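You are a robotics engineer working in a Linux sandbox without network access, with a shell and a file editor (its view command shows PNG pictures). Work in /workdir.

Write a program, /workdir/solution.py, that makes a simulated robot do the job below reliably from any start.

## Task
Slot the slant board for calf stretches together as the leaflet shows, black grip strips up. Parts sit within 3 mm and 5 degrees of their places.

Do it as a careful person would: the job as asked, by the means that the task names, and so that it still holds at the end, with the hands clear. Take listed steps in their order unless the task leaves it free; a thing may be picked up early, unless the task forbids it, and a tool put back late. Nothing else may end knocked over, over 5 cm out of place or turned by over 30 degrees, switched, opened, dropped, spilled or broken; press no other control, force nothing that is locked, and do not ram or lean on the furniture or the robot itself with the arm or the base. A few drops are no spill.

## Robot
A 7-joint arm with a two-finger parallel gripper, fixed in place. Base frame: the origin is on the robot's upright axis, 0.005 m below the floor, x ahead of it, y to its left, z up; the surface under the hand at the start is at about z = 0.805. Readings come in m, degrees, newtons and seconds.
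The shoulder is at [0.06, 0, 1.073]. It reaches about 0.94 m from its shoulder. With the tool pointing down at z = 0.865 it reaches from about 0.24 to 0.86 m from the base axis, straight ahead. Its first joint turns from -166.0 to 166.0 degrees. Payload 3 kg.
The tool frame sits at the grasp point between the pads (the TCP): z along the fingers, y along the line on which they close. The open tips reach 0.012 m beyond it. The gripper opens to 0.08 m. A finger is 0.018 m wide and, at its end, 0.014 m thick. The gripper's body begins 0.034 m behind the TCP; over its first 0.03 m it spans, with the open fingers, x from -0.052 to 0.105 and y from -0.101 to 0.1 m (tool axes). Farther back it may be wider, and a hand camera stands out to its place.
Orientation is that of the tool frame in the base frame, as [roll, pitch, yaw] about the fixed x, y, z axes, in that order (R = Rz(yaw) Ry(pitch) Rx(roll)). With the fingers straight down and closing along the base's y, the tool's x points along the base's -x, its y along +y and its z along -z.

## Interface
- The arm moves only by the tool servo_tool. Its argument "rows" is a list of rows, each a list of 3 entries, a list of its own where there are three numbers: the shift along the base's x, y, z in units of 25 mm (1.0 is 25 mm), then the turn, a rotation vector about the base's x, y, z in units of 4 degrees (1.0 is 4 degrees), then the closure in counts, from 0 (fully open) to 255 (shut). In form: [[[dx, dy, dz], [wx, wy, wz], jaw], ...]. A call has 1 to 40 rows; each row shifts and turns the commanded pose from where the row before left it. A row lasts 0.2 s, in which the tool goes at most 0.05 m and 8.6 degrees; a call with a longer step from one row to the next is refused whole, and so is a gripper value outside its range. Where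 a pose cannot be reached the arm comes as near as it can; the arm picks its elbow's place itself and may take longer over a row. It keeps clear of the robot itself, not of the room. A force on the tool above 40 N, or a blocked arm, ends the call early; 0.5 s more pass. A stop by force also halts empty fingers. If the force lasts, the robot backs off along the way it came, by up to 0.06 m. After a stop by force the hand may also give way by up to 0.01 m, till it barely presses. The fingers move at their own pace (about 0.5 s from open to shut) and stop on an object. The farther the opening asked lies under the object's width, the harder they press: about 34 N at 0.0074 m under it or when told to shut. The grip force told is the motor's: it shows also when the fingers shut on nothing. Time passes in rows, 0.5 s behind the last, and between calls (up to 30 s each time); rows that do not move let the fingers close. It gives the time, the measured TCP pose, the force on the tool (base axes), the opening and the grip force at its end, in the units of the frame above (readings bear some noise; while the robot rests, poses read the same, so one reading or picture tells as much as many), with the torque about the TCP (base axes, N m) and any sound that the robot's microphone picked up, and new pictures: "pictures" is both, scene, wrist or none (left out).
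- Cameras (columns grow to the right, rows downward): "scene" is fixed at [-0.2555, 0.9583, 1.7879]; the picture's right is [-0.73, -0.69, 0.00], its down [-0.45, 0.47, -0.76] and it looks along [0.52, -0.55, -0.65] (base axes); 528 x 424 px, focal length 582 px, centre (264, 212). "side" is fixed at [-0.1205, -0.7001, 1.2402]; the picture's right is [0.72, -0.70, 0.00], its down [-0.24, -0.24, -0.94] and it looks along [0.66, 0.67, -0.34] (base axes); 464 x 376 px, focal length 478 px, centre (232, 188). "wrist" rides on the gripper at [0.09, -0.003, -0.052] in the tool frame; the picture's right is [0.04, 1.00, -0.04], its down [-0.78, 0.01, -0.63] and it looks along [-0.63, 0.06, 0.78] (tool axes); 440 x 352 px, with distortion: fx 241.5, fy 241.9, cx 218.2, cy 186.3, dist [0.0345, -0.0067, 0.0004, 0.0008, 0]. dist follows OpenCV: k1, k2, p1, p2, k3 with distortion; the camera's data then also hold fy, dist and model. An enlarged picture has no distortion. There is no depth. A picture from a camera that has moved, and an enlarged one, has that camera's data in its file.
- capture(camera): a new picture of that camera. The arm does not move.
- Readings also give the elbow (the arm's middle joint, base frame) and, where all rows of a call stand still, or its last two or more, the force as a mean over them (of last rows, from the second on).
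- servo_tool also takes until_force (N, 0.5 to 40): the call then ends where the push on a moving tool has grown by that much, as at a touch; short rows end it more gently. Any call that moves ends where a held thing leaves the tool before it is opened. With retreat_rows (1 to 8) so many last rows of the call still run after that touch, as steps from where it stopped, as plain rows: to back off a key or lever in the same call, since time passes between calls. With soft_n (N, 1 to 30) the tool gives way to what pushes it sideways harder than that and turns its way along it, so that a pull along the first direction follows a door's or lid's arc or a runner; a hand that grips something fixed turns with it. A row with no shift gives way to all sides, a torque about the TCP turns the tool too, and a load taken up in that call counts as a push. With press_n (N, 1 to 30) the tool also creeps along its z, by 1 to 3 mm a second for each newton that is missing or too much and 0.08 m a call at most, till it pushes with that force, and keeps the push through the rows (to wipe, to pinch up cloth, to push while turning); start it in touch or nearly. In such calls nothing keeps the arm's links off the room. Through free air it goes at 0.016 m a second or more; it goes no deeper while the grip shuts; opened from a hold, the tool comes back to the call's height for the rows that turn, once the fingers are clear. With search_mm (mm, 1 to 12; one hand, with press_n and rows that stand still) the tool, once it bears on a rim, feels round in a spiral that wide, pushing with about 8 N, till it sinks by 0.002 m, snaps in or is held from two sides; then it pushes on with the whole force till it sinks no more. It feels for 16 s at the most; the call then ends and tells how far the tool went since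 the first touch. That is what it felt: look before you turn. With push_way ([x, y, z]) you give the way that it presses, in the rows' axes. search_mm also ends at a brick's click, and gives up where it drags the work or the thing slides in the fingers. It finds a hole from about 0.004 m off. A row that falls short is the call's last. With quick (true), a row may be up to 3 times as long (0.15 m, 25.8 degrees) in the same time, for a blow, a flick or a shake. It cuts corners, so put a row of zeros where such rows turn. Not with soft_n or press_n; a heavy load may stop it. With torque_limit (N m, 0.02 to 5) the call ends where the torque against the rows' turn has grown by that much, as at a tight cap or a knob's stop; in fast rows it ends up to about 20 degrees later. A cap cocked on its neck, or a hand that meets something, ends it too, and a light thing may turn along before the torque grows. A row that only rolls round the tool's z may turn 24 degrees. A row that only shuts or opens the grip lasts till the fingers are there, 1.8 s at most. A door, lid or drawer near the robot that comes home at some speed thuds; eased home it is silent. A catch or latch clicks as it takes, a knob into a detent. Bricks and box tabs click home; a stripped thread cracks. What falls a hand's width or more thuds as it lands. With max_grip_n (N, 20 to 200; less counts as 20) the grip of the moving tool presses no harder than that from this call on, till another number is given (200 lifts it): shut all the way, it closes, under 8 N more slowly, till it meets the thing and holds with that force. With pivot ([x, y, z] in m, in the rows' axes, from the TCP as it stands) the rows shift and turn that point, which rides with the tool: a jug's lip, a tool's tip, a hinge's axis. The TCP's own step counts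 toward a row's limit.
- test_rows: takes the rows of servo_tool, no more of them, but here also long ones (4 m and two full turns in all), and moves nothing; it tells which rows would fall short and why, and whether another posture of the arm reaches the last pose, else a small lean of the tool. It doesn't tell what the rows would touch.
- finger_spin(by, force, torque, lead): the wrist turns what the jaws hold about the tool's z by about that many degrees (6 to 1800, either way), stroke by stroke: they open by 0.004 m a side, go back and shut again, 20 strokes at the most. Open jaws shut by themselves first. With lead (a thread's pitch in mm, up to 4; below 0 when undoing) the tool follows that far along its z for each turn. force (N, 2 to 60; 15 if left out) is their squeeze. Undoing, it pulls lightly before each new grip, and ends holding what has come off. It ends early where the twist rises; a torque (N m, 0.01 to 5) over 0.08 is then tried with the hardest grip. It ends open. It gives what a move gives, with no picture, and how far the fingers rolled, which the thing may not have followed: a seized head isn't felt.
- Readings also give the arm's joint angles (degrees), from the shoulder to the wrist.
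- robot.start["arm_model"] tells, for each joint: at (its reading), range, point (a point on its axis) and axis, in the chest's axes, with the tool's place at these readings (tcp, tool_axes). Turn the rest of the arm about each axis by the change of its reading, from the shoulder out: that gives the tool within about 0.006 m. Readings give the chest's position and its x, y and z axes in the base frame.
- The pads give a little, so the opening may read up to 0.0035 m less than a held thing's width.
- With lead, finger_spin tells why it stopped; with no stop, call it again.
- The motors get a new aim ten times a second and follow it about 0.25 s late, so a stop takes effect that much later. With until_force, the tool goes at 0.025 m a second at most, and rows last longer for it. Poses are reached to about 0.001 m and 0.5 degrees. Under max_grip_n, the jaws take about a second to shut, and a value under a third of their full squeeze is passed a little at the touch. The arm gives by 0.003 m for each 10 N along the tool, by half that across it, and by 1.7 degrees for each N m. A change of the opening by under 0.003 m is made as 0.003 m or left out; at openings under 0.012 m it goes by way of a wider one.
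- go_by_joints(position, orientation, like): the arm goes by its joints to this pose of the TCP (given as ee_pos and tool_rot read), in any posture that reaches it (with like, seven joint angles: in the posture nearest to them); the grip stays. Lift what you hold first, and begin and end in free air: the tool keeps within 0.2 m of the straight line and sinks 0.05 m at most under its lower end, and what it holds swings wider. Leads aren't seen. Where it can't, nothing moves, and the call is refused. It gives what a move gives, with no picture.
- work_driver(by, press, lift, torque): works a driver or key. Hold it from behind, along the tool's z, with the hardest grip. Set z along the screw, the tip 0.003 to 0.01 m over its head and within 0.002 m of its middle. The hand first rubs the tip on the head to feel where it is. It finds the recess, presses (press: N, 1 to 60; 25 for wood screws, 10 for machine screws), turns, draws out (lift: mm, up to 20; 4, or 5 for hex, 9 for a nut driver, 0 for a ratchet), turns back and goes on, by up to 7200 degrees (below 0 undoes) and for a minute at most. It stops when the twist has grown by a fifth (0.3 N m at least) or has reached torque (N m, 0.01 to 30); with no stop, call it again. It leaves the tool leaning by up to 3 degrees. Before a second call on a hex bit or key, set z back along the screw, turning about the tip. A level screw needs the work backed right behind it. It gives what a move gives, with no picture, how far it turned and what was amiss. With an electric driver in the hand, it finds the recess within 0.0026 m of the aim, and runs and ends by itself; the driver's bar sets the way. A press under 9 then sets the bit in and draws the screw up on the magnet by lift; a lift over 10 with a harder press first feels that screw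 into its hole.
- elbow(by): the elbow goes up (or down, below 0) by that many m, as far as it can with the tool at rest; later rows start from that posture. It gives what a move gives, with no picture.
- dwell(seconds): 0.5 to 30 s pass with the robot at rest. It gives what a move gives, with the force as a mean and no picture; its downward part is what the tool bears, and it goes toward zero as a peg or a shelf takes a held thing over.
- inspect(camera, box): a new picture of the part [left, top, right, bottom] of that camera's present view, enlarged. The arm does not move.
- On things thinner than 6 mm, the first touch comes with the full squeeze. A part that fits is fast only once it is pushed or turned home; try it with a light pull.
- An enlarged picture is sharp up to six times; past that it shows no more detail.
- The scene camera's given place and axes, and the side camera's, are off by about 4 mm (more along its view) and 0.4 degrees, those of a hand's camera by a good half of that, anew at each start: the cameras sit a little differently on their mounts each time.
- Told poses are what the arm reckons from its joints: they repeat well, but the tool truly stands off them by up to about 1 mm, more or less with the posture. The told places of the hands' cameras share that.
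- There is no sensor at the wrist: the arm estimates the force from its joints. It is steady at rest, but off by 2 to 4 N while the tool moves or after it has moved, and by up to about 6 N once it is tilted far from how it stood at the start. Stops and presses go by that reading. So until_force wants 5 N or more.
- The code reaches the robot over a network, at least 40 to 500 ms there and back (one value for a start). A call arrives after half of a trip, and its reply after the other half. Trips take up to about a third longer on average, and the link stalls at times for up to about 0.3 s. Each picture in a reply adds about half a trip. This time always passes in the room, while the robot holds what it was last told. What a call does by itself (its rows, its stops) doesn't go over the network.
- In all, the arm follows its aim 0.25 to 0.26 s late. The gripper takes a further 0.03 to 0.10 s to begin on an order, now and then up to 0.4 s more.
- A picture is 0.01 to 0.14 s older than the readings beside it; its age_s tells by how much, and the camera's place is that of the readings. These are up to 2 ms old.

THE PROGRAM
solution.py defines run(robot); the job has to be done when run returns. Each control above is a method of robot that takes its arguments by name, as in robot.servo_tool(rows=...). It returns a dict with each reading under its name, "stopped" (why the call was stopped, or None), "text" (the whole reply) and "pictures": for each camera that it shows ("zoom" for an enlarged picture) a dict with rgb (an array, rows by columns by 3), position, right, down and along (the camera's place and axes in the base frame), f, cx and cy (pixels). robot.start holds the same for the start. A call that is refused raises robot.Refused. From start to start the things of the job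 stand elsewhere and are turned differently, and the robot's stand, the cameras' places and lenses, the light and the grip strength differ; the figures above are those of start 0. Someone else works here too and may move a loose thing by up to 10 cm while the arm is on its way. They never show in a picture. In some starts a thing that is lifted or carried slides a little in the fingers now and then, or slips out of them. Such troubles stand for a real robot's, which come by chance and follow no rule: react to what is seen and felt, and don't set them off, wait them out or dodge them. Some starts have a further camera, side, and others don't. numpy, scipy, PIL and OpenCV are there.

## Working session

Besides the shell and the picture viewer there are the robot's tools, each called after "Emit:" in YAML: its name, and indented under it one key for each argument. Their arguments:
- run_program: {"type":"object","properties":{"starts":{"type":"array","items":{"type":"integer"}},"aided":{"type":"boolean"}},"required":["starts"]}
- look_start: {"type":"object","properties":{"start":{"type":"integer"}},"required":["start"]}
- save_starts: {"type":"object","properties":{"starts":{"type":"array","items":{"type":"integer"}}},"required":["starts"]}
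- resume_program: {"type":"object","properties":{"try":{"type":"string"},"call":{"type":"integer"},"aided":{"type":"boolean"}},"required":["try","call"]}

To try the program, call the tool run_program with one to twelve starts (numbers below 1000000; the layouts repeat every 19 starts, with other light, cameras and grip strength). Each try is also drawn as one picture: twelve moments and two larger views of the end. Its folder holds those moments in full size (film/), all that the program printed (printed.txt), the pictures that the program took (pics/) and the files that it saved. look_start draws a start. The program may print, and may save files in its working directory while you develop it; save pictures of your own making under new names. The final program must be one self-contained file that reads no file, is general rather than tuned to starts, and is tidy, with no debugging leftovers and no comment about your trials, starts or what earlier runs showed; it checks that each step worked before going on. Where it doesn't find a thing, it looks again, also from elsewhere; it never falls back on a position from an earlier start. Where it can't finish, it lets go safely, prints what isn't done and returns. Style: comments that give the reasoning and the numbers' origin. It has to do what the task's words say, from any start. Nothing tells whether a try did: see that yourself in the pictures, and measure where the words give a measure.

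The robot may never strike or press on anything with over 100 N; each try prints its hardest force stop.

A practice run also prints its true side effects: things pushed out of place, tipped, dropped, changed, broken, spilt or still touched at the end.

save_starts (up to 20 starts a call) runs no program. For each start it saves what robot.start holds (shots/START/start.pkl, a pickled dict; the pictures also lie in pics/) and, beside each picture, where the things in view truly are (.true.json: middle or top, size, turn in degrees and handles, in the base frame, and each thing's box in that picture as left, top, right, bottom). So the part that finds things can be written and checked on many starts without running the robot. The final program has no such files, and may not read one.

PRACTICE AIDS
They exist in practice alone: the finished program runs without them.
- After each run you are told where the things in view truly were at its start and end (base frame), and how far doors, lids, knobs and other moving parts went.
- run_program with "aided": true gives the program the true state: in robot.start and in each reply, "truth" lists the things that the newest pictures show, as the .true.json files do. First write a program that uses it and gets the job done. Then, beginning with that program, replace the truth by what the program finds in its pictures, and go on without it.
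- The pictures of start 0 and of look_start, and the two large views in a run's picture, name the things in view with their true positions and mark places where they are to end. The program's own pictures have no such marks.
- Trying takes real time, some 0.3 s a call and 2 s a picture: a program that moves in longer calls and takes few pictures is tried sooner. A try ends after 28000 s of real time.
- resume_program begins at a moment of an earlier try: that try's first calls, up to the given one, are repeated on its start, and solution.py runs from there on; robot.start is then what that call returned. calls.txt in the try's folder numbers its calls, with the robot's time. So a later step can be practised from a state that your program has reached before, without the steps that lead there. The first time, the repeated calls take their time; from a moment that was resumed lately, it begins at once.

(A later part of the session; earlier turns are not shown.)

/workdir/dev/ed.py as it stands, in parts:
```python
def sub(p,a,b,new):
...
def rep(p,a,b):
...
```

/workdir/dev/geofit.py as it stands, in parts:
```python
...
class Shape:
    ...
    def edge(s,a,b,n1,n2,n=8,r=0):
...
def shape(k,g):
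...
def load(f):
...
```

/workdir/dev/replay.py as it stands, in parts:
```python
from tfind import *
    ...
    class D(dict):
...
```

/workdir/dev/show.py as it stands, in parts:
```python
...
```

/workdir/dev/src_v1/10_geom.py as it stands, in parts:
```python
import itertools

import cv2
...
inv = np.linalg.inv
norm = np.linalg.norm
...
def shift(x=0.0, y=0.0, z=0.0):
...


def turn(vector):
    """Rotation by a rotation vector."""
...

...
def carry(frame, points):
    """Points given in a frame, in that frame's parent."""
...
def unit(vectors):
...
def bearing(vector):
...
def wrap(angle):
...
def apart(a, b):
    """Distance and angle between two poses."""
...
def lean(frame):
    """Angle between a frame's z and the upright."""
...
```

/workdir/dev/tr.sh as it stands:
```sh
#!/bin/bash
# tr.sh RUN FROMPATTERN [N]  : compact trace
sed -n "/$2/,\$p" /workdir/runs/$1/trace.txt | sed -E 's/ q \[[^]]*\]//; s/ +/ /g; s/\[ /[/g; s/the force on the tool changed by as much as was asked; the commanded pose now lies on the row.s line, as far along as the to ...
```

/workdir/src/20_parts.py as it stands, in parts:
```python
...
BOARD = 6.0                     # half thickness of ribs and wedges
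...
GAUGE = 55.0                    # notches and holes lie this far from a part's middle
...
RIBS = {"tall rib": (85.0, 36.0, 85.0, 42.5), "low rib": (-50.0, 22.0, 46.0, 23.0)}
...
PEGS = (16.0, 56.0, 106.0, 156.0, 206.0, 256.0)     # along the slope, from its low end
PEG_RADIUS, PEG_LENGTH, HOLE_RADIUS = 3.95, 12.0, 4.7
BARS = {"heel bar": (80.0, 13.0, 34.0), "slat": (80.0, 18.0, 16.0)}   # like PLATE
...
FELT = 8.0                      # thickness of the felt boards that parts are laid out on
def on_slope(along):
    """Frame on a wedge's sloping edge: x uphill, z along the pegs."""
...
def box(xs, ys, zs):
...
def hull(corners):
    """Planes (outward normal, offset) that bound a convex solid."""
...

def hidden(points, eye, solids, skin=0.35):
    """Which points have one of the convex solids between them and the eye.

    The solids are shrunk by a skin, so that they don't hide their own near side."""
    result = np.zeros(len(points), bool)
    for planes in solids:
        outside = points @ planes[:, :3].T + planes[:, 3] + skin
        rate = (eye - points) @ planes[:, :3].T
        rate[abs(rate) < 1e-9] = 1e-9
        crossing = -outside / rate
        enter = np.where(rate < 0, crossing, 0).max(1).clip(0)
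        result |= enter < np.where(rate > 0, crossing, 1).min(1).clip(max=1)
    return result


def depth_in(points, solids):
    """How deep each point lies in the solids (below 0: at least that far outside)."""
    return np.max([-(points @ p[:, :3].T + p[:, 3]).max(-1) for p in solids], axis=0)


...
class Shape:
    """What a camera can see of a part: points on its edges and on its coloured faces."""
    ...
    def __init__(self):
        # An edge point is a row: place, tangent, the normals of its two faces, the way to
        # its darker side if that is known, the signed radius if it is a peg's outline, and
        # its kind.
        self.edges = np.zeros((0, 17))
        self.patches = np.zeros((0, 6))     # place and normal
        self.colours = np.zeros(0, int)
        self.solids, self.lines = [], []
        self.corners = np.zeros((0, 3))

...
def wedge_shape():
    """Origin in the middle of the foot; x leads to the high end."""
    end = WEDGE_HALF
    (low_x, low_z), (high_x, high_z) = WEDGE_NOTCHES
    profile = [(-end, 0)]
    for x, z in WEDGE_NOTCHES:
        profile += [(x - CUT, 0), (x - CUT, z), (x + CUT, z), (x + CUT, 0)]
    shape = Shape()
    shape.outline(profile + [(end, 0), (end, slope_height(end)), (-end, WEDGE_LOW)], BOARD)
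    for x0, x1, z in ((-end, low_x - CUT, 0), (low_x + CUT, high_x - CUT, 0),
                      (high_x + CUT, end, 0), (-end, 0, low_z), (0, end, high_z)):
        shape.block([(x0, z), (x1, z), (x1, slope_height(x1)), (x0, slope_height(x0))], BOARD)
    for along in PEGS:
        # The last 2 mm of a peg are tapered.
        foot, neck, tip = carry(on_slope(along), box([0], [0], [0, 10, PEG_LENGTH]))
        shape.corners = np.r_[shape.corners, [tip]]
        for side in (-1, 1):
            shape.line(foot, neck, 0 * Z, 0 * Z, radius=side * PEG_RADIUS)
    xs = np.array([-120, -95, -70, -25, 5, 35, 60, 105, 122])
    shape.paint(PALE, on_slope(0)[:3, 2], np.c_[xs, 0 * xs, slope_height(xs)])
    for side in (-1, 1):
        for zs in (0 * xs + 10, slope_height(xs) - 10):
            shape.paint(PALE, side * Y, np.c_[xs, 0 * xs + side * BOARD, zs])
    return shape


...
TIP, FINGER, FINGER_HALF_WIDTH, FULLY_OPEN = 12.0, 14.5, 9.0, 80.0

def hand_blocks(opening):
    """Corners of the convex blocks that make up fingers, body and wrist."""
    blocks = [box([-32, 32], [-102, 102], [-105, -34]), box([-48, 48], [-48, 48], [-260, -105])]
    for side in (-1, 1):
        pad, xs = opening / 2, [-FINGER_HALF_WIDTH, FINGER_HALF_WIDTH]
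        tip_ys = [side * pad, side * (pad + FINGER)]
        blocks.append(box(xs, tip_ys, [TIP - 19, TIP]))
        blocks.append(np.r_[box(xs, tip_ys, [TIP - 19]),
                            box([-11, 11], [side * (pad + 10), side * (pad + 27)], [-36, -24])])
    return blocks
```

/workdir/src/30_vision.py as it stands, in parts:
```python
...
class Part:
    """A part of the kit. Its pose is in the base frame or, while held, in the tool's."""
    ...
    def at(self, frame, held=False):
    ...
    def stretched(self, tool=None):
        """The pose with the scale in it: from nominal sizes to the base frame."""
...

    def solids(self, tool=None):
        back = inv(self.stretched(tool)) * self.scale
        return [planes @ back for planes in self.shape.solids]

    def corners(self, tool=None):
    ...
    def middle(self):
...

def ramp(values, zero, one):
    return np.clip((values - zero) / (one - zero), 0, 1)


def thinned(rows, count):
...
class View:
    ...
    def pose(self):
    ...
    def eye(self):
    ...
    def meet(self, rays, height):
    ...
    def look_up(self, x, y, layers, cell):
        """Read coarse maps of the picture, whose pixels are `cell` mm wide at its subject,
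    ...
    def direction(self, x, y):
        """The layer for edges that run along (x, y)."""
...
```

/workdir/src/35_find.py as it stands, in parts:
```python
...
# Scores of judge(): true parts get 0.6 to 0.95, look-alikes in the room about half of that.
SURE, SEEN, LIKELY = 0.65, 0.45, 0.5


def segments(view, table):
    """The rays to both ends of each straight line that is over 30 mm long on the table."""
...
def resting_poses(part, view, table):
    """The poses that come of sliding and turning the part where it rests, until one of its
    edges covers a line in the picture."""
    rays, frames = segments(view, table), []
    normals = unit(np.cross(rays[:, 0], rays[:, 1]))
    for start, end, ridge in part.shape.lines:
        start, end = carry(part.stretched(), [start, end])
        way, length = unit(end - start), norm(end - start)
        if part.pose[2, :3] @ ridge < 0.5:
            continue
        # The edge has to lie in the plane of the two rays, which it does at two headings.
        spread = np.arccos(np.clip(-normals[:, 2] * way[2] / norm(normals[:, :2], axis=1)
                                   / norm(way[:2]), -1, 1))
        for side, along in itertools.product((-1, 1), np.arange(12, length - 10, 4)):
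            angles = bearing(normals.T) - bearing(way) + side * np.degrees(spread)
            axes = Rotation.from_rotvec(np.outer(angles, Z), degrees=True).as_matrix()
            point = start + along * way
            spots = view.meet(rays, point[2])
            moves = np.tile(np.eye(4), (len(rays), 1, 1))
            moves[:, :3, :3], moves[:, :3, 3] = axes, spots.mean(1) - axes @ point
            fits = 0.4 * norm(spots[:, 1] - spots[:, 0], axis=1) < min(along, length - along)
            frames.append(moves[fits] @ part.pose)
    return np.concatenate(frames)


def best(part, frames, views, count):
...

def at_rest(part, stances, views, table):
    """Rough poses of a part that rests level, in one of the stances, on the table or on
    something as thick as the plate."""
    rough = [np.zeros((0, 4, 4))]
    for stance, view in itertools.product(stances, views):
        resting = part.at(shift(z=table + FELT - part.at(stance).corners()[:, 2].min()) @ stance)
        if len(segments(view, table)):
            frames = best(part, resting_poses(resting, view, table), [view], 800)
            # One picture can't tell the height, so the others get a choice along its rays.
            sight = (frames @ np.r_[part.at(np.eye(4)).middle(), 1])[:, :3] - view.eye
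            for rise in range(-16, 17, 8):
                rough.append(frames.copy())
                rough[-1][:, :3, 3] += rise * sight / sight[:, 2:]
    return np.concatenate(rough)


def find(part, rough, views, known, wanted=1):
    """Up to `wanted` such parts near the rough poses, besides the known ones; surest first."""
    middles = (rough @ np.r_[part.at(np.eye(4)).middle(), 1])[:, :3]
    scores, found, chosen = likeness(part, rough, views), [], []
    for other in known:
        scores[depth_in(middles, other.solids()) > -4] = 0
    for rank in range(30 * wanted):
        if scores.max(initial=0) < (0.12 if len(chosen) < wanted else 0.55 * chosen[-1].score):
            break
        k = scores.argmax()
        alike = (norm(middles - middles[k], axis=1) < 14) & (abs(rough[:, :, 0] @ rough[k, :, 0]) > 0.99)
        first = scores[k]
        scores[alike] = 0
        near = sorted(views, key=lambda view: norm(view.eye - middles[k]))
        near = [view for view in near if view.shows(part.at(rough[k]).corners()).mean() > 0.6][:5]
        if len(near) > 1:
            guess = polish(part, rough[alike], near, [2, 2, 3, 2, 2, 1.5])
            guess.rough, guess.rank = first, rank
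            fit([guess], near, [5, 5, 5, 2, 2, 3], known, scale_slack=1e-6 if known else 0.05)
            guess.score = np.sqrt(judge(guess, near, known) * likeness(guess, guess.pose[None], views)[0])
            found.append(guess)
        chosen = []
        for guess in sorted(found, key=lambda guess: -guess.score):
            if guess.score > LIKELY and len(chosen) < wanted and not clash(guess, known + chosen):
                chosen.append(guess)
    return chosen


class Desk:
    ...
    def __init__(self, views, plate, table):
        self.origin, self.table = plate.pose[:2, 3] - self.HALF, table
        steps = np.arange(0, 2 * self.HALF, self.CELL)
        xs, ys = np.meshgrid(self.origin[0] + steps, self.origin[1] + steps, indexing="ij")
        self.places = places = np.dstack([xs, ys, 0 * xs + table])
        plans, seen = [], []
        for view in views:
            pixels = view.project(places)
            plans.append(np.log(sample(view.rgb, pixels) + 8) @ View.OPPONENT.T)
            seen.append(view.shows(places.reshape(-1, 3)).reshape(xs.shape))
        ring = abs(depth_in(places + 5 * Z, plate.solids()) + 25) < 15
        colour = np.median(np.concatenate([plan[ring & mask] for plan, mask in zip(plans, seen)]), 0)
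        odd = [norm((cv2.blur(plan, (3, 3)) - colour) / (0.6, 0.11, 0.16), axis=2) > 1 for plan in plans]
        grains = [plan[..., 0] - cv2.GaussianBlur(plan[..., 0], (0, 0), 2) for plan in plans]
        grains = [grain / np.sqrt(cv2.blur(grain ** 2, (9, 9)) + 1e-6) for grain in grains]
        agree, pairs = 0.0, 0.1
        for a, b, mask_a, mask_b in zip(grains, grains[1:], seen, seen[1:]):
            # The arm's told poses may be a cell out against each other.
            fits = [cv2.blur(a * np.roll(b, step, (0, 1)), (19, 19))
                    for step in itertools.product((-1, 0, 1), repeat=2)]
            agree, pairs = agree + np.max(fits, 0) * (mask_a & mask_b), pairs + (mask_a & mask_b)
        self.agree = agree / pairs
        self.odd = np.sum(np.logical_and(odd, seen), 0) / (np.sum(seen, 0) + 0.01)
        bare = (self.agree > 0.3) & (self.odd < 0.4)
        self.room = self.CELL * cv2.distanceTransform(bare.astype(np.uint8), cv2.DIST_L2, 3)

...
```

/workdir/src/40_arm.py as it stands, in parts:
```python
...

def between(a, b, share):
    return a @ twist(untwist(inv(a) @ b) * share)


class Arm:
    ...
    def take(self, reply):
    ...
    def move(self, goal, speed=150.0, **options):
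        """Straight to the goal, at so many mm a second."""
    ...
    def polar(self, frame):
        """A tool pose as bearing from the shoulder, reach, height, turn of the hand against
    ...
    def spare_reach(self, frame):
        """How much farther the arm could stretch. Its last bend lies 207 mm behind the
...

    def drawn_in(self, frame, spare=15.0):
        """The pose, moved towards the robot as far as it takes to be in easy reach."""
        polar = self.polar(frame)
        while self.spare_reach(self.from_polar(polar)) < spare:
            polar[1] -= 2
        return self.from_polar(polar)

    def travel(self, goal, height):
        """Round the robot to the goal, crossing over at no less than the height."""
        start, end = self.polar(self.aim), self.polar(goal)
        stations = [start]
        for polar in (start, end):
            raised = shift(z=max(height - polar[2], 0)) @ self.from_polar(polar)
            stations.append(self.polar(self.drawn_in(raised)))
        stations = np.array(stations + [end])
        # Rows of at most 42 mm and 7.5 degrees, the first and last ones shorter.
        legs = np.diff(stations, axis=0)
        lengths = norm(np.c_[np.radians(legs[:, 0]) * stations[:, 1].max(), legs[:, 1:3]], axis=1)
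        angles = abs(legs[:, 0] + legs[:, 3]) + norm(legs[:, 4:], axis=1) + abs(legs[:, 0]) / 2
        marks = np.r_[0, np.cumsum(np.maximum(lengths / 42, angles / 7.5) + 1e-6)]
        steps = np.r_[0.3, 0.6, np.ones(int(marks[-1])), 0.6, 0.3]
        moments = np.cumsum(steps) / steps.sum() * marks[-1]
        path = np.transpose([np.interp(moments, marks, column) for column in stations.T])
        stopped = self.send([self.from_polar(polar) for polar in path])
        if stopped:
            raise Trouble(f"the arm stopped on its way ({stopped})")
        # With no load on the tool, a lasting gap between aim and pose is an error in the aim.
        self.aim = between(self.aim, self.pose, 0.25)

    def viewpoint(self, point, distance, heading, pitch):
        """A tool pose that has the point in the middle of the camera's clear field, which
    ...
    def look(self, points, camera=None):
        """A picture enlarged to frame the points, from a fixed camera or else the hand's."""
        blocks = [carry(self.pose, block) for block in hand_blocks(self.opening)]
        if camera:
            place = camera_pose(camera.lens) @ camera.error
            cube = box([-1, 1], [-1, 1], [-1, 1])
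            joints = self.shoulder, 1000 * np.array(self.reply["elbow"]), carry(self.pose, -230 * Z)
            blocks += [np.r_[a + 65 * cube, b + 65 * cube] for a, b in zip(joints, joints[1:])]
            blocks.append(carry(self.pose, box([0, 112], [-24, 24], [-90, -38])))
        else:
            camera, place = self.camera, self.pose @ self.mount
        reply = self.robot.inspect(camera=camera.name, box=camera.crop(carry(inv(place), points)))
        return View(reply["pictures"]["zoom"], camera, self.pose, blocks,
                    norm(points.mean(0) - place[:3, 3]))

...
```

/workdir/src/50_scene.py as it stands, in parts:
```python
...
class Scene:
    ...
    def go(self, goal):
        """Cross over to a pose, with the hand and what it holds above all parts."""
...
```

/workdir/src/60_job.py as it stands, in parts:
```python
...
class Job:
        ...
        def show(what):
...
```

View /workdir/pics/a.png

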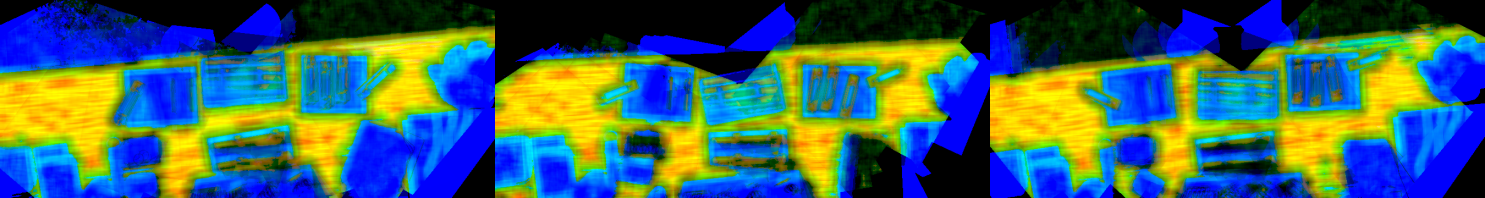

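```bash
cd /workdir; dev/tr.sh 013_start5 "===== slat" 26 170 | grep -E 'grip|hold|entry|w 3[0-9]' | head -9; python3 - <<'E'
import re
l=[x for x in open('/workdir/runs/013_start5/trace.txt') if x.startswith('hold 0.5')][0]; ids=re.findall(r'\d+',l.split('[')[-1])
import pickle
L=pickle.load(open('/workdir/runs/013_start5/log.pkl','rb'))
for i in ids: L['ov'][int(i)]=L['ov'][int(i)][:1]
pickle.dump(L,open('/workdir/runs/013_start5/log.pkl','wb'))
import os; os.system('python3 dev/show.py 013_start5 3 0.9 '+' '.join(ids))
E
```

```text
grip [0. 0. -4. -0. -12.56 -179.56] 42.72 192.68 [45.66 592.49 823.35 -44.04 -5.89 5.5 0. ]
 #231 t384 2 [473.6 424.4 823.5] F [0.4, -0.1, 0.7] w 36.7 35.1 lag [0. 0.1 0.2] [0. 0. -0.2]
 #232 t385 3 [473.1 424.6 853.2] F [1.0, -0.3, -2.3] w 36.7 35.0 lag [-0.5 0.3 -0.1] [0. 0. -0.2]
 #233 t388 14 [467.4 232.4 961.6] F [-0.9, -0.8, 1.3] w 36.7 34.7 lag [-0.4 -0.5 -0.3] [0. 0.2 -0.3]
 #235 t390 3 [460.9 308.2 934.8] F [1.1, -2.1, -1.1] w 36.5 35.5 lag [-0.4 0.4 0.3] [0.2 0. 0.1]
entry 7.8 30.0 9.45
 #237 t391 4 [463.2 278.8 939.3] F [0.4, -0.5, -2.1] w 36.5 34.7 lag [-0. 0.1 0.3] [0. -0.1 -0.1]
 #238 t392 2 [463.6 272.4 922.1] F [0.8, 0.2, -1.5] w 36.5 34.7 lag [-0.2 -0.2 -0. ] [0.1 -0.2 -0.1]
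hold 0.5 [0.48, 0.61, 0.37] [0.21 -0.06 -0.3 0.01 -0.21 0.01] [239, 240, 241]
```

View /workdir/pics/a.png

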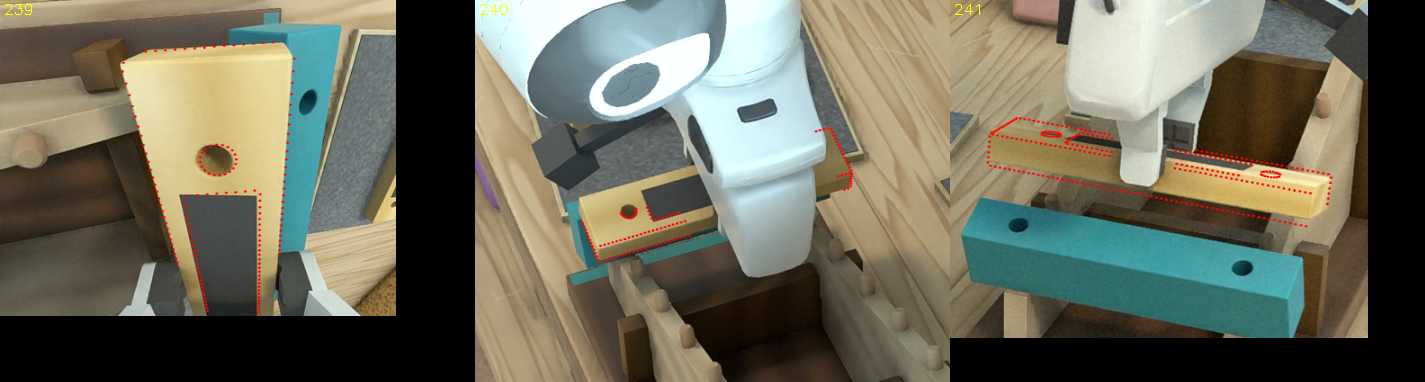

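```bash
cd /workdir; wc -l src/*.py
cat > dev/t13.py <<'E'
# check of the closed-form wrist angles against the logged joints
from replay import *
import re
S=np.array([60,0,1073.])
def wrist(frame):
    z=frame[:3,2]; last=carry(frame,-207*Z)-S; fore=unit(last)
    upper,lower=np.hypot(316,82.5),np.hypot(384,82.5)
    for _ in range(5):
        e=unit(fore-(fore@z)*z); w=last-88*e; span=norm(w)
        dip=np.degrees(np.arccos(np.clip((span**2+lower**2-upper**2)/(2*span*lower),-1,1)))+12.1
        fore=carry(turn(dip*unit(np.cross(Z,w))),unit(w))
    bend=np.degrees(np.arccos(fore@z))
    hand=np.degrees(np.arctan2(-e@frame[:3,1],-e@frame[:3,0]))
    return upper+lower-span,bend,hand
for d in sys.argv[1:]:
    L=pickle.load(open(f'/workdir/runs/{d}/log.pkl','rb')); Q={}
    for l in open(f'/workdir/runs/{d}/trace.txt'):
        m=re.match(r'\s+#(\d+).* q \[([^\]]*)\]',l)
        if m: Q[int(m[1])]=np.array(m[2].split(),int)
    E=[]
    for w in L['views']:
        if w[0]-1 in Q: q=Q[w[0]-1]; sp,b,h=wrist(w[1]); E.append((w[0],q[2],q[4],q[5],b-q[5],-q[6],wrap(h+q[6]),sp,q[3]))
    E=np.array(E); print(d,'q3',E[:,1].min(),E[:,1].max(),'q5',E[:,2].min(),E[:,2].max(),'bend err',np.percentile(E[:,4],[0,50,100]),'hand err',np.percentile(E[:,6],[0,5,50,95,100]))
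E
python3 dev/t13.py 013_start5 013_start9 013_start16
```

```text
   71 src/10_geom.py
  256 src/20_parts.py
  326 src/30_vision.py
  144 src/35_find.py
  178 src/40_arm.py
   61 src/45_plan.py
  223 src/50_scene.py
  229 src/60_job.py
 1488 total
013_start5 q3 -115.0 1.0 q5 -37.0 50.0 bend err [-9.95 -0.47  2.4 ] hand err [-39.44 -35.66  -4.73   9.23  16.37]
013_start9 q3 -35.0 34.0 q5 -29.0 27.0 bend err [-3.37  0.36  1.51] hand err [-13.78  -4.37   0.29   3.67   8.21]
013_start16 q3 -27.0 35.0 q5 -29.0 26.0 bend err [-3.17  0.46  2.21] hand err [-11.04  -4.24  -0.1    7.15  14.7 ]
```

```bash
cd /workdir; for s in 5 9; do grep -oE '^   #[0-9]+ .* q \[[^]]*\]' runs/013_start$s/trace.txt | sed -E 's/^ +(#[0-9]+) .* q \[/\1 [/; s/ +/ /g' | awk 'NR<22 || NR%14==0' | tr '\n' ' '; echo; echo; done
```

```text
#1 [ 78 -14 1 108 0 97 0] #3 [ 67 24 -11 58 3 125 -2] #5 [ 58 -15 -16 108 -3 98 3] #7 [ 40 26 -31 58 10 125 -8] #9 [ 42 -18 -35 108 -8 98 8] #11 [ 9 31 -48 57 17 128 -13] #13 [ 47 28 -33 73 11 112 -8] #17 [ 63 -8 -39 127 5 60 78] #19 [ 57 24 -31 109 14 65 -4] #21 [ 52 17 -38 120 10 61 -14] #23 [ 51 -32 -29 154 -21 46 16] #25 [ 69 0 -40 130 -18 52 -72] #27 [ 58 6 -37 114 4 60 -174] #29 [ 59 20 -35 136 24 29 0] #30 [ 57 22 -33 135 26 27 -2] #31 [ 57 22 -33 135 26 27 -2] #32 [ 61 16 -37 136 19 31 3] #33 [ 75 34 -22 57 13 86 -5] #35 [ 71 31 -23 57 11 97 -5] #37 [ 65 30 -25 56 11 107 -6] #39 [ 61 29 -30 57 12 115 -7] #53 [ 5 28 -58 70 21 105 -13] #77 [ 58 26 -37 73 11 113 -9] #99 [ 50 7 -58 120 3 70 -13] #121 [ 66 13 -33 142 17 26 12] #142 [ 75 -24 -42 144 -35 71 -40] #161 [ 49 27 -44 88 35 74 78] #183 [ 58 7 -34 131 -19 50 -57] #202 [ 31 24 -43 135 32 31 -51] #223 [ 62 18 -27 109 18 67 24] #245 [ 65 5 -32 142 24 29 7] #268 [ 71 36 -25 105 21 43 35] #291 [ 61 -5 -41 124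 0 74 16] #315 [ 84 -4 -57 142 -21 46 37] #338 [ 27 39 -51 123 48 40 -27] #359 [ 125 40 -105 141 32 57 -9] #381 [ 123 45 -104 140 28 60 -9] 

#1 [ 0 -15 -16 108 -3 98 4] #3 [ 6 23 -8 59 2 125 -1] #5 [ 18 -15 1 108 0 98 0] #7 [ 31 23 12 59 -3 125 3] #9 [ 37 -16 19 108 4 98 -4] #11 [ 57 26 34 58 -10 126 9] #13 [ 7 16 3 83 0 109 0] #17 [ 7 -11 1 130 11 63 74] #19 [ 11 10 5 123 1 61 7] #21 [ 3 10 0 123 -1 61 -5] #23 [ 10 -38 0 159 0 48 1] #25 [ 21 -8 -6 137 -19 54 -72] #27 [ 21 0 -13 119 0 60 -171] #29 [ 13 11 -5 142 1 26 -4] #30 [ 15 14 -7 142 4 23 -6] #31 [ 15 14 -7 142 4 23 -6] #32 [ 16 8 -8 142 2 29 -5] #33 [ 49 28 19 56 -8 103 4] #35 [ 43 25 16 60 -6 110 3] #37 [33 0 12 93 0 97 0] #39 [ 29 26 8 57 -2 124 2] #53 [-22 28 -24 59 11 97 -4] #77 [ 2 4 -3 140 0 34 -11] #96 [ -6 12 -9 139 4 28 -15] #117 [ 5 5 0 111 16 63 86] #139 [ 12 -13 0 148 -27 48 -70] #158 [ 1 36 4 90 21 54 79] #177 [ 2 10 9 130 -32 44 -65] #196 [-18 13 -10 135 4 31 -12] #217 [ 11 11 17 116 6 64 35] #239 [ 9 2 7 144 19 33 -11] #262 [ 29 25 12 118 -8 37 59] #285 [ 14 3 4 139 -29 43 30] #306 [ 18 -2 -6 140 -18 44 14] #331 [-11 30 -29 113 27 44 10] #353 [ 20 -6 -13 139 -15 47 5] #375 [ 20 -8 -21 134 -29 52 6] #397 [ 17 2 -23 107 -4 84 -17] 
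```

```bash
cd /workdir/dev && python3 - <<'E'
from ed import *
# ---- shapes and hand
rep('src/20_parts.py',"        self.solids, self.lines = [], []\n","        self.solids, self.pegs, self.lines = [], [], []\n")
rep('src/20_parts.py',"        shape.corners = np.r_[shape.corners, [tip]]\n","""        shape.corners = np.r_[shape.corners, [tip]]
        sides = [-PEG_RADIUS, PEG_RADIUS]
        shape.pegs.append(hull(carry(on_slope(along), box(sides, sides, [0, PEG_LENGTH]))))
""")
sub('src/20_parts.py',"def hidden(","def depth_in",'''def crossings(points, ways, planes, skin=0.0):
    """Where lines enter and leave a convex solid. Those that miss it leave before they enter."""
    outside = points @ planes[:, :3].T + planes[:, 3] + skin
    rate = ways @ planes[:, :3].T
    rate[abs(rate) < 1e-9] = 1e-9
    crossing = -outside / rate
    return np.where(rate < 0, crossing, -np.inf).max(-1), np.where(rate > 0, crossing, np.inf).min(-1)


def passage(points, way, solids):
    """Where lines first enter and last leave the solids; far out of bounds if they don't."""
    enter, leave = np.swapaxes([crossings(points, way, planes) for planes in solids], 0, 1)
    return np.where(enter < leave, enter, 1e3).min(0), np.where(enter < leave, leave, -1e3).max(0)


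def hidden(points, eye, solids, skin=0.35):
    """Which points have one of the convex solids between them and the eye.

    The solids are shrunk by a skin, so that they don't hide their own near side."""
    result = np.zeros(len(points), bool)
    for planes in solids:
        enter, leave = crossings(points, eye - points, planes, skin)
        result |= enter.clip(0) < leave.clip(max=1)
    return result


''')
sub('src/20_parts.py',"def hand_blocks(",None,'''def hand_blocks(opening, lens=None):
    """Corners of the convex blocks that make up body, wrist, the box on the hand's back and
    the fingers; given the place of the lens, also the camera."""
    blocks = [np.r_[box([-21, 21], [-102, 102], [-34]), box([-32, 32], [-103, 103], [-85, -105])],
              box([-55, 55], [-55, 55], [-260, -105]), box([-54, -20], [-46, 46], [-70, -41])]
    for side in (-1, 1):
        pad, xs = opening / 2, [-FINGER_HALF_WIDTH, FINGER_HALF_WIDTH]
        tip_ys = [side * pad, side * (pad + FINGER)]
        blocks.append(box(xs, tip_ys, [TIP - 19, TIP]))
        blocks.append(np.r_[box(xs, tip_ys, [TIP - 19]),
                            box([-11, 11], [side * (pad + 10), side * (pad + 27)], [-36, -24])])
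    if lens is not None:
        blocks.append(lens + np.r_[box([-18, 26], [-20, 20], [-32, 12]), box([-60], [0], [-40])])
    return blocks


def skin_points(corners, spacing):
    """Points all over a convex block."""
    points = []
    for triangle in corners[ConvexHull(corners).simplices]:
        steps = np.linspace(0, 1, int(norm(triangle - np.roll(triangle, 1, 0), axis=1).max() / spacing) + 2)
        shares = box(steps, steps, [0])[:, :2]
        points.append(triangle[0] + shares[shares.sum(1) < 1.001] @ (triangle[1:] - triangle[0]))
    points = np.concatenate(points)
    return np.r_[corners, points[np.unique(points // spacing, axis=0, return_index=True)[1]]]
''')
rep('src/10_geom.py',"import itertools\n","import functools\nimport itertools\n")
# ---- parts
rep('src/30_vision.py','''    def solids(self, tool=None):
        back = inv(self.stretched(tool)) * self.scale
        return [planes @ back for planes in self.shape.solids]
''','''    def solids(self, tool=None, pegs=False):
        back = inv(self.stretched(tool)) * self.scale
        return [planes @ back for planes in self.shape.solids + pegs * self.shape.pegs]

    def outline(self, count=60):
        return carry(self.stretched(), np.r_[thinned(self.shape.edges, count)[:, :3], self.shape.corners])
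''')
rep('src/30_vision.py','''def ramp(''','''def joined(parts):
    """The parts as one, in the frame of the first."""
    whole = parts[0].at(parts[0].pose)
    whole.shape = shape = Shape()
    for part in parts:
        frame, rows = inv(whole.stretched()) @ part.stretched(), part.shape.edges
        vectors = (rows[:, 3:15].reshape(-1, 3) @ frame[:3, :3].T).reshape(-1, 12)
        shape.edges = np.r_[shape.edges, np.c_[carry(frame, rows[:, :3]), vectors, rows[:, 15:]]]
        shape.solids += [planes @ inv(frame) for planes in part.shape.solids]
    return whole


def ramp(''')
# ---- finder
rep('src/35_find.py','''def find(part,''','''def line_in_room(rays, view, views, table):
    """The ends of a line of the picture, at the heights where the other views see it too."""
    heights = table + np.arange(-3.0, 200, 3)
    ends = view.meet(rays[:, None], heights[:, None])
    # Every pair of heights that is no steeper than 50 degrees.
    first, last = np.nonzero(abs(heights[:, None] - heights) < 1.2 * norm(ends[0, 0] - ends[1, 0]))
    support = np.zeros(len(first))
    for other in views:
        local = carry(inv(other.pose), ends).astype(np.float32)
        a, b = local[..., :2] / np.maximum(local[..., 2:], 1)
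        along = b[last] - a[first]
        x, y = (a[first] + along * np.linspace(0.05, 0.95, 6, dtype=np.float32)[:, None, None]).T
        support += other.look_up(x, y, other.direction(*along.T)[:, None], 0)[0].mean(1)
    return np.array([ends[0, first[support.argmax()]], ends[1, last[support.argmax()]]])


def leaning(part, views, table):
    """Rough poses of a part that lies any way at all: rolled about each line in the room."""
    rolls = np.array([turn(angle * X) for angle in range(0, 360, 15 if part.name in BARS else 5)])
    rolls = np.r_[rolls, turn(180 * Y) @ rolls]
    edges = [(part.scale * norm(end - start),
              inv(pose(np.c_[unit(end - start), unit(ridge), unit(np.cross(end - start, ridge))],
                       part.scale * (start + end) / 2)))
             for start, end, ridge in part.shape.lines if start[1] > 0 or part.name == "wedge"]
    rough = [NO_POSES]
    for view in views:
        helpers, frames = sorted(views, key=lambda other: norm(other.eye - view.eye))[1:5], [NO_POSES]
        for rays in segments(view, table):
            start, end = line_in_room(rays, view, helpers, table)
            way, level = unit(end - start), unit(np.cross(Z, end - start))
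            line = pose(np.c_[way, level, np.cross(way, level)], (start + end) / 2) @ rolls
            line = line[line[:, :3, 1] @ unit(view.eye - start) > -0.6]
            for length, back in edges if max(start[2], end[2]) > table + 5 else ():
                play = length - norm(end - start) + 8
                frames += [line @ (shift(slide) @ back) for slide in np.arange(3 - play / 2, play / 2, 6)]
        frames = np.concatenate(frames)
        lowest = (frames[:, 2, :3] @ part.shape.corners.T).min(1) * part.scale + frames[:, 2, 3]
        rough.append(best(part, frames[lowest > table - 12], [view], 4000))
    return np.concatenate(rough)


def find(part,''')
rep('src/35_find.py',"    rough = [np.zeros((0, 4, 4))]\n","    rough = [NO_POSES]\n")
rep('src/35_find.py',"SURE, SEEN, LIKELY = 0.65, 0.45, 0.5\n","SURE, SEEN, LIKELY = 0.7, 0.5, 0.48\nNO_POSES = np.zeros((0, 4, 4))\n")
rep('src/35_find.py',"(abs(rough[:, :, 0] @ rough[k, :, 0]) > 0.99)\n","(abs(rough[:, :, 0] @ rough[k, :, 0]) > 0.99)\n        alike &= rough[:, :, 2] @ rough[k, :, 2] > 0.9\n")
rep('src/35_find.py',"    rays, frames = segments(view, table), []\n","    rays, frames = segments(view, table), [NO_POSES]\n")
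rep('src/35_find.py','''def at_rest(part, stances, views, table):
    """Rough poses of a part that rests level, in one of the stances, on the table or on
    something as thick as the plate."""''','''def resting(part, up, height):
    """The part on a level surface, with its middle over the origin and the given axis up."""
    stance = turn(180 * X if up[2] < 0 else 90 * np.cross(up, Z))
    x, y, _ = part.at(stance).middle()
    return part.at(shift(-x, -y, height - part.at(stance).corners()[:, 2].min()) @ stance)


def at_rest(part, ups, views, table):
    """Rough poses of a part that rests level, with one of the given axes up, on the table
    or on something as thick as the plate."""''')
rep('src/35_find.py','''    for stance, view in itertools.product(stances, views):
        resting = part.at(shift(z=table + FELT - part.at(stance).corners()[:, 2].min()) @ stance)
        if len(segments(view, table)):
            frames = best(part, resting_poses(resting, view, table), [view], 800)
''','''    for up, view in itertools.product(ups, views):
        if len(segments(view, table)):
            frames = resting_poses(resting(part, up, table + FELT), view, table)
            frames = best(part, frames, [view], 800)
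''')
sub('src/35_find.py',"        self.agree = agree / pairs",None,'''        bare = (agree / pairs > 0.3) & (np.sum(np.logical_and(odd, seen), 0) < 0.4 * np.sum(seen, 0))
        # How far it is from each cell to the nearest thing or edge.
        self.room = self.CELL * cv2.distanceTransform(bare.astype(np.uint8), cv2.DIST_L2, 3)
        # What is not bare, but has bare desk round it, is a thing of unknown height.
        top = np.zeros(bare.shape, np.uint8)
        if self.room.max() > 10:
            cv2.fillConvexPoly(top, cv2.convexHull(np.argwhere(self.room.T > 10).astype(np.int32)), 1)
        self.clutter = top & ~bare
        self.spots = places[::10, ::10][self.room[::10, ::10] > 20]

    def below(self, points, values):
        cells = np.clip((points[..., :2] - self.origin) / self.CELL, 0, len(values) - 1).astype(int)
        return values[cells[..., 0], cells[..., 1]]
''')
rep('src/35_find.py',"self.origin, self.table = plate.pose[:2, 3] - self.HALF, table","self.origin = plate.pose[:2, 3] - self.HALF")
rep('src/35_find.py',"self.places = places =","places =")
# ---- arm
rep('src/40_arm.py','''    def drawn_in(''','''    def wrist(self, frame):
        """With the elbow up: the wrist's place, its bend, and the hand's turn on it.

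        Upper arm and forearm span 327 and 393 mm; the forearm's axis dips 12 degrees more."""
        fingers, last = frame[:3, 2], carry(frame, -207 * Z) - self.shoulder
        forearm = unit(last) - 0.5 * Z
        for _ in range(4):
            link = unit(forearm - (forearm @ fingers) * fingers)
            wrist = last - 88 * link
            cosine = (wrist @ wrist + 393 ** 2 - 327 ** 2) / (2 * 393 * norm(wrist))
            dip = np.degrees(np.arccos(min(cosine, 1))) + 12
            forearm = carry(turn(dip * unit(np.cross(Z, wrist))), unit(wrist))
        return wrist, np.degrees(np.arccos(forearm @ fingers)), wrap(bearing(-link @ frame[:3, :3]) - 45) + 45

    def reaches(self, frame):
        """Whether the pose keeps clear of the joints' limits and of a straight wrist. The
        more the hand is tilted, the more depends on the elbow, so the wider the margins."""
        margin = max(tilt_of(frame) - 25, 0) / 2
        if self.spare_reach(frame) < 4 + 2 * margin or not -125 < self.polar(frame)[3] < 200:
            return False
        _, bend, hand = self.wrist(frame)
        return bend > 12 + margin and margin - 116 < hand < 200 - margin

    def raise_elbow(self):
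        """The elbow drifts sideways as the arm works; on top it is clear of the desk."""
        elbow = 1000 * np.array(self.reply["elbow"]) - self.shoulder
        if abs(elbow @ unit(np.cross(Z, self.wrist(self.pose)[0]))) > 80:
            self.take(self.robot.elbow(by=0.2))
            self.aim = self.pose

    @functools.lru_cache
    def hand_points(self, opening):
        """Points all over the hand, in the tool's frame; close together on the fingers."""
        return np.concatenate([skin_points(block, 4.5 if block[:, 2].max() > -10 else 8
                                           if block[:, 2].max() > -100 else 20)
                               for block in hand_blocks(opening, self.mount[:3, 3])])

    def drawn_in(''')
rep('src/40_arm.py','''def between(''','''def tilt_of(tool):
    return 180 - lean(tool)


def between(''')
rep('src/40_arm.py','''        blocks = [carry(self.pose, block) for block in hand_blocks(self.opening)]
''','''        lens = self.mount[:3, 3] if camera else None
        blocks = [carry(self.pose, block) for block in hand_blocks(self.opening, lens)]
''')
rep('src/40_arm.py','''            blocks.append(carry(self.pose, box([0, 112], [-24, 24], [-90, -38])))
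''','')
rep('src/40_arm.py','''        self.aim = between(self.aim, self.pose, 0.25)
''','''        self.aim = between(self.aim, self.pose, 0.25)
        self.raise_elbow()
''')
E
cd /workdir; cat > src/45_plan.py <<'E'


# --------------------------------------------------------------------------------------
# Where the parts go, and the ways to hold them.
# --------------------------------------------------------------------------------------

def leaflet(scale, near_side):
    """Steps 2 to 6 of the leaflet: each part's name and pose in the plate's frame.

    The tall rib goes first, because beside the low one it is in the hand's way. The slats
    go from the heel bar upwards, so the uphill finger always has room."""
    steps = [(name, shift(x) @ turn(90 * Z)) for name, (x, *_) in RIBS.items()]
    steps += [("wedge", shift(y=side * GAUGE)) for side in (near_side, -near_side)]
    for name, along in zip(["heel bar"] + ["slat"] * 5, PEGS):
        steps.append((name, on_slope(along) @ shift(z=BARS[name][2]) @ turn(90 * Z)))
    return [(name, pose(frame[:3, :3], frame[:3, 3] * scale)) for name, frame in steps]


def twins(name, frame):
    """The poses in which a part looks and fits the same."""
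    return [frame] if name == "wedge" else [frame, frame @ turn(180 * Z)]


def stances(name):
    """The axes that can point up while the part rests on a level surface."""
    return [Z, -X, Y, -Y] + [X] * (name != "wedge") + [-Z] * (name in ("slat", *RIBS))


def turns_left(name, up):
    """How many quarter turns it takes to set a part upright, given its axis that points up.

    The hand is too wide to roll a part over near the desk; it can only tip it about the
    line on which the jaws close. So the way leads over standing on end. The tall rib is
    wider than the jaws open, so lying flat it is first taken by its tab."""
    axis = abs(up).argmax()
    return (1, 3 if name == "tall rib" else 2, 0 if up[2] > 0 else 2)[axis]


def entry_tilt(below, scale, depth):
    """How a slat, gripped `depth` below its top, gets onto its pegs: the angle by which it
    leans uphill, and the height of its underside above the slope when it is let go.

    The gap to the part below is narrower than a finger (9 mm at the heel bar, 14 mm at a
    slat). Leaning lifts the downhill fingertip over that part while the pegs are already in
    the holes. This is the least lean that gets them half in, or else as deep as they go."""
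    _, half, height = np.multiply(BARS["slat"], scale)
    _, their_half, their_height = np.multiply(BARS[below], scale)
    wall = scale * (PEGS[1] - PEGS[0] if below == "heel bar" else PEGS[2] - PEGS[1]) - their_half
    angles = np.radians(np.arange(38))
    over = their_height + 0.5 - (height - depth) / np.cos(angles) - wall * np.tan(angles)
    heights = np.maximum(half * np.sin(angles), over).clip(scale * PEG_LENGTH / 2)
    return np.degrees(angles[heights.argmin()]), heights.min()


class Grip:
    """The tool's pose in a part's frame, and the part's width there. The hand may come in
    rolled by a few degrees; the part lines up with the pads as they close."""

    def __init__(self, frame, width, cost=0.0, roll=0.0):
        self.frame, self.width, self.cost = frame, width, cost
        self.rolled = frame @ turn(roll * X)


def sunk(depth, pitch):
    """A pitched tool whose fingertips' foremost corner lies at z = depth."""
    corners = carry(turn(pitch * Y), box([-FINGER_HALF_WIDTH, FINGER_HALF_WIDTH], [0], [TIP]))
    return shift(z=depth - corners[:, 2].max()) @ turn(pitch * Y)


@functools.lru_cache
def fitting_grips(name, scale):
    """The grips with which a part can be put in its place: from above, near its centre of
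    mass. Boards are taken with the whole pad; bars so that the fingers clear what is below."""
    top = on_slope(160) if name == "wedge" else shift(z=RIBS[name][2] if name in RIBS else 0)
    top = pose(top[:3, :3], top[:3, 3] * scale) @ turn(180 * X)
    depth = {"slat": 11, "heel bar": 18}.get(name, 25)
    width = 2 * scale * (BARS[name][1] if name in BARS else BOARD)
    pitches = (0, 10, -10) if name in BARS else (0, 10, -10, 20, -20)
    # The far wedge may stand so far off that the hand only gets there leaning.
    rolls = range(-10, 11, 2) if name == "wedge" else (0, 3, -3)
    return [Grip(top @ shift(slide) @ sunk(depth, pitch) @ turn(flip * Z), width,
                 abs(slide) / 12 + abs(pitch) / 10 + abs(roll) / 2 + (name == "wedge") * flip / 60, roll)
            for flip, slide, pitch, roll in itertools.product((0, 180), range(-24, 25, 12), pitches, rolls)]


@functools.lru_cache
def all_grips(name, scale):
    """Every grip with both pads well on the part. The cost grows with the twist that the
    part's weight can put on the pads."""
    part = Part(name, np.eye(4), scale)
    solids, corners = part.solids(), part.corners()
    inside = box(*map(np.arange, corners.min(0) + 1, corners.max(0), [2] * 3))
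    inside = inside[depth_in(inside, solids) > 0]
    weight = 8 * len(inside) * 7e-6     # newtons, for wood of 700 kg a cubic metre
    pad = box(range(-8, 9, 4), [0], range(-5, 12, 4))
    grips = []
    for (across, entry), sign in itertools.product(itertools.permutations((X, Y, Z), 2), (-1, 1)):
        face = pose(np.c_[np.cross(across, sign * entry), across, sign * entry])
        low, high = np.sort(carry(inv(face), corners), axis=0)[[0, -1]]
        depths = {min(depth, high[2] - low[2] - 1.2) for depth in (14, 22)}
        for x in np.arange(low[0] + 1, high[0], 2 if across is X else 5):
            probes = carry(face, box([x], np.linspace(low[1] + 1, high[1] - 1, 9), [0]))
            surface = passage(probes, face[:3, 2], solids)[0].min()
            for depth, pitch in itertools.product(depths, (0, 15, -15, 33, -33, 45, -45)):
                frame = face @ shift(x, 0, surface) @ sunk(depth, pitch)
                near, far = passage(carry(frame, pad), across, solids)
                touch = pad[(near < near.min() + 5) & (far > far.max() - 5)]
                if 0 < far.max() - near.min() < FULLY_OPEN - 2.5 and len(touch) > 4:
                    lever = norm((carry(inv(frame), inside.mean(0)) - touch.mean(0))[::2])
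                    radius = norm(touch - touch.mean(0), axis=1).mean()
                    grips += [Grip(frame @ shift(y=(near.min() + far.max()) / 2) @ turn(flip * Z),
                                   far.max() - near.min(), weight * lever / radius / 5 + 20 / len(touch))
                              for flip in (0, 180)]
    return grips
E
cat > src/55_planner.py <<'E'


# --------------------------------------------------------------------------------------
# Choosing grips, and spots on the desk to set parts down.
# --------------------------------------------------------------------------------------

MOST_TILT = 60.0    # beyond this the wrist comes near the desk


class Planner:
    def __init__(self, arm, scene):
        self.arm, self.scene = arm, scene
        self.failed = []    # tool poses at which a grip has failed

    def hand_fits(self, tool, opening, parts, floor):
        """Whether the hand is 1 mm clear of the parts, and its body above the floor."""
        own = self.arm.hand_points(round(opening * 2) / 2)
        points = carry(tool, own)
        if points[own[:, 2] < -37, 2].min() < floor or points[:, 2].min() < self.scene.table - 1.5:
            return False
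        for part in parts:
            corners = part.corners()
            near = points[((points > corners.min(0) - 6) & (points < corners.max(0) + 6)).all(1)]
            if len(near) and depth_in(near, part.solids(pegs=True)).max() > -1:
                return False
        return True

    def opening_for(self, part, grip, obstacles):
        """The widest opening with which the hand can come in for the grip, or None."""
        scene, tool = self.scene, part.pose @ grip.rolled
        # Off the bare desk there may be the parts' stands, which are up to 30 mm high.
        floor = scene.table + (8 if part.on_bare_desk else 32)
        others = [other for other in obstacles if other is not part and not other.held]
        openings = [min(grip.width + 2 * room, FULLY_OPEN) for room in (8, 5, 3, 1.6)]
        if (self.hand_fits(part.pose @ grip.frame, openings[-1], [part], floor)
                and self.hand_fits(tool, openings[-1], others, floor) and self.arm.reaches(tool)):
            for opening in openings:
                if all(self.hand_fits(tool @ shift(z=-back), opening, others, floor) for back in (0, 15, 35)):
                    return opening
        return None

    def cost(self, part, grip):
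        """A grip is dearer where one like it has failed, and with the camera turned outwards."""
        tool = part.pose @ grip.rolled
        failures = sum(np.less(apart(tool, other), (15, 12)).all() for other in self.failed)
        return grip.cost + 3 * failures + abs(self.arm.polar(tool)[3] - 20) / 100

    def fitting_grip(self, part, obstacles):
        """The best grip and opening for putting the part straight in its place, or None."""
        found, least = None, np.inf
        grips = fitting_grips(part.name, part.scale) if lean(part.pose) < 40 else []
        for cost, k in sorted((self.cost(part, grip), k) for k, grip in enumerate(grips)):
            opening = cost < least and self.opening_for(part, grips[k], obstacles)
            if opening and cost + 5 / (opening - grips[k].width) < least:
                found, least = (grips[k], opening), cost + 5 / (opening - grips[k].width)
        return found

    def moves(self, part, obstacles, most_turns):
        """Grips, openings and stances for setting the part down with at most so many quarter
        turns left: the best one for each way of the hand, in order of merit."""
        options = []
        for grip in all_grips(part.name, part.scale):
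            tilt = tilt_of(part.pose @ grip.frame)
            for up in stances(part.name) if tilt < MOST_TILT else ():
                left, then = turns_left(part.name, up), np.degrees(np.arccos(np.clip(-up @ grip.frame[:3, 2], -1, 1)))
                if left <= most_turns and then < MOST_TILT:
                    options.append((self.cost(part, grip) + 10 * left + (tilt + then) / 40, grip, up))
        done = set()
        for _, grip, up in sorted(options, key=lambda option: option[0]):
            way = tuple(np.r_[grip.frame[:3, :3].ravel(), up].round(2))
            opening = way not in done and self.opening_for(part, grip, obstacles)
            if opening and self.hand_fits(resting(part, up, self.scene.table).pose @ grip.frame,
                                          opening, [], self.scene.table + 8):
                done.add(way)
                yield grip, opening, up

    def spot_for(self, part, grip, up, obstacles):
        """The part as it will stand on the bare desk, or None. The hand has to get there,
        and get at it again for the next move."""
        arm, desk = self.arm, self.scene.bare_desk()
        model = resting(part, up, 0)
        hand = carry(model.pose @ grip.frame, thinned(arm.hand_points(FULLY_OPEN), 150))
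        options = []
        for heading in range(0, 360, 15):
            outline, low = (desk.spots[:, None] + carry(turn(heading * Z), points)
                            for points in (model.outline(), hand))
            # What stands may topple, so it wants more room than a bar that lies.
            room = desk.below(outline, desk.room).min(1).clip(max=20 + model.corners()[:, 2].max() / 2)
            risk = (desk.below(low, desk.clutter) * ramp(hand[:, 2], 250, 50)).mean(1)
            worth = (room - 300 * risk - norm(desk.spots - part.middle(), axis=1) / 50
                     - (norm(desk.spots - arm.shoulder, axis=1) - 650).clip(0) / 10)
            options += [(worth[k], heading, desk.spots[k]) for k in np.flatnonzero(room > 6)]
        obstacles = [other for other in obstacles if other is not part]
        tries = dict.fromkeys(range(0, 360, 15), 0)
        for _, heading, spot in sorted(options, key=lambda option: -option[0]):
            placed = part.at(shift(*spot) @ turn(heading * Z) @ model.pose)
            placed.on_bare_desk = True
            if tries[heading] < 4 and arm.spare_reach(placed.pose @ grip.frame) > 40:
                tries[heading] += 1
                left = turns_left(part.name, up)
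                if self.opening_for(placed, grip, obstacles) and (
                        next(self.moves(placed, obstacles, left - 1), None) if left
                        else self.fitting_grip(placed, obstacles)):
                    return placed
        return None
E
```

```text
(no output)
```

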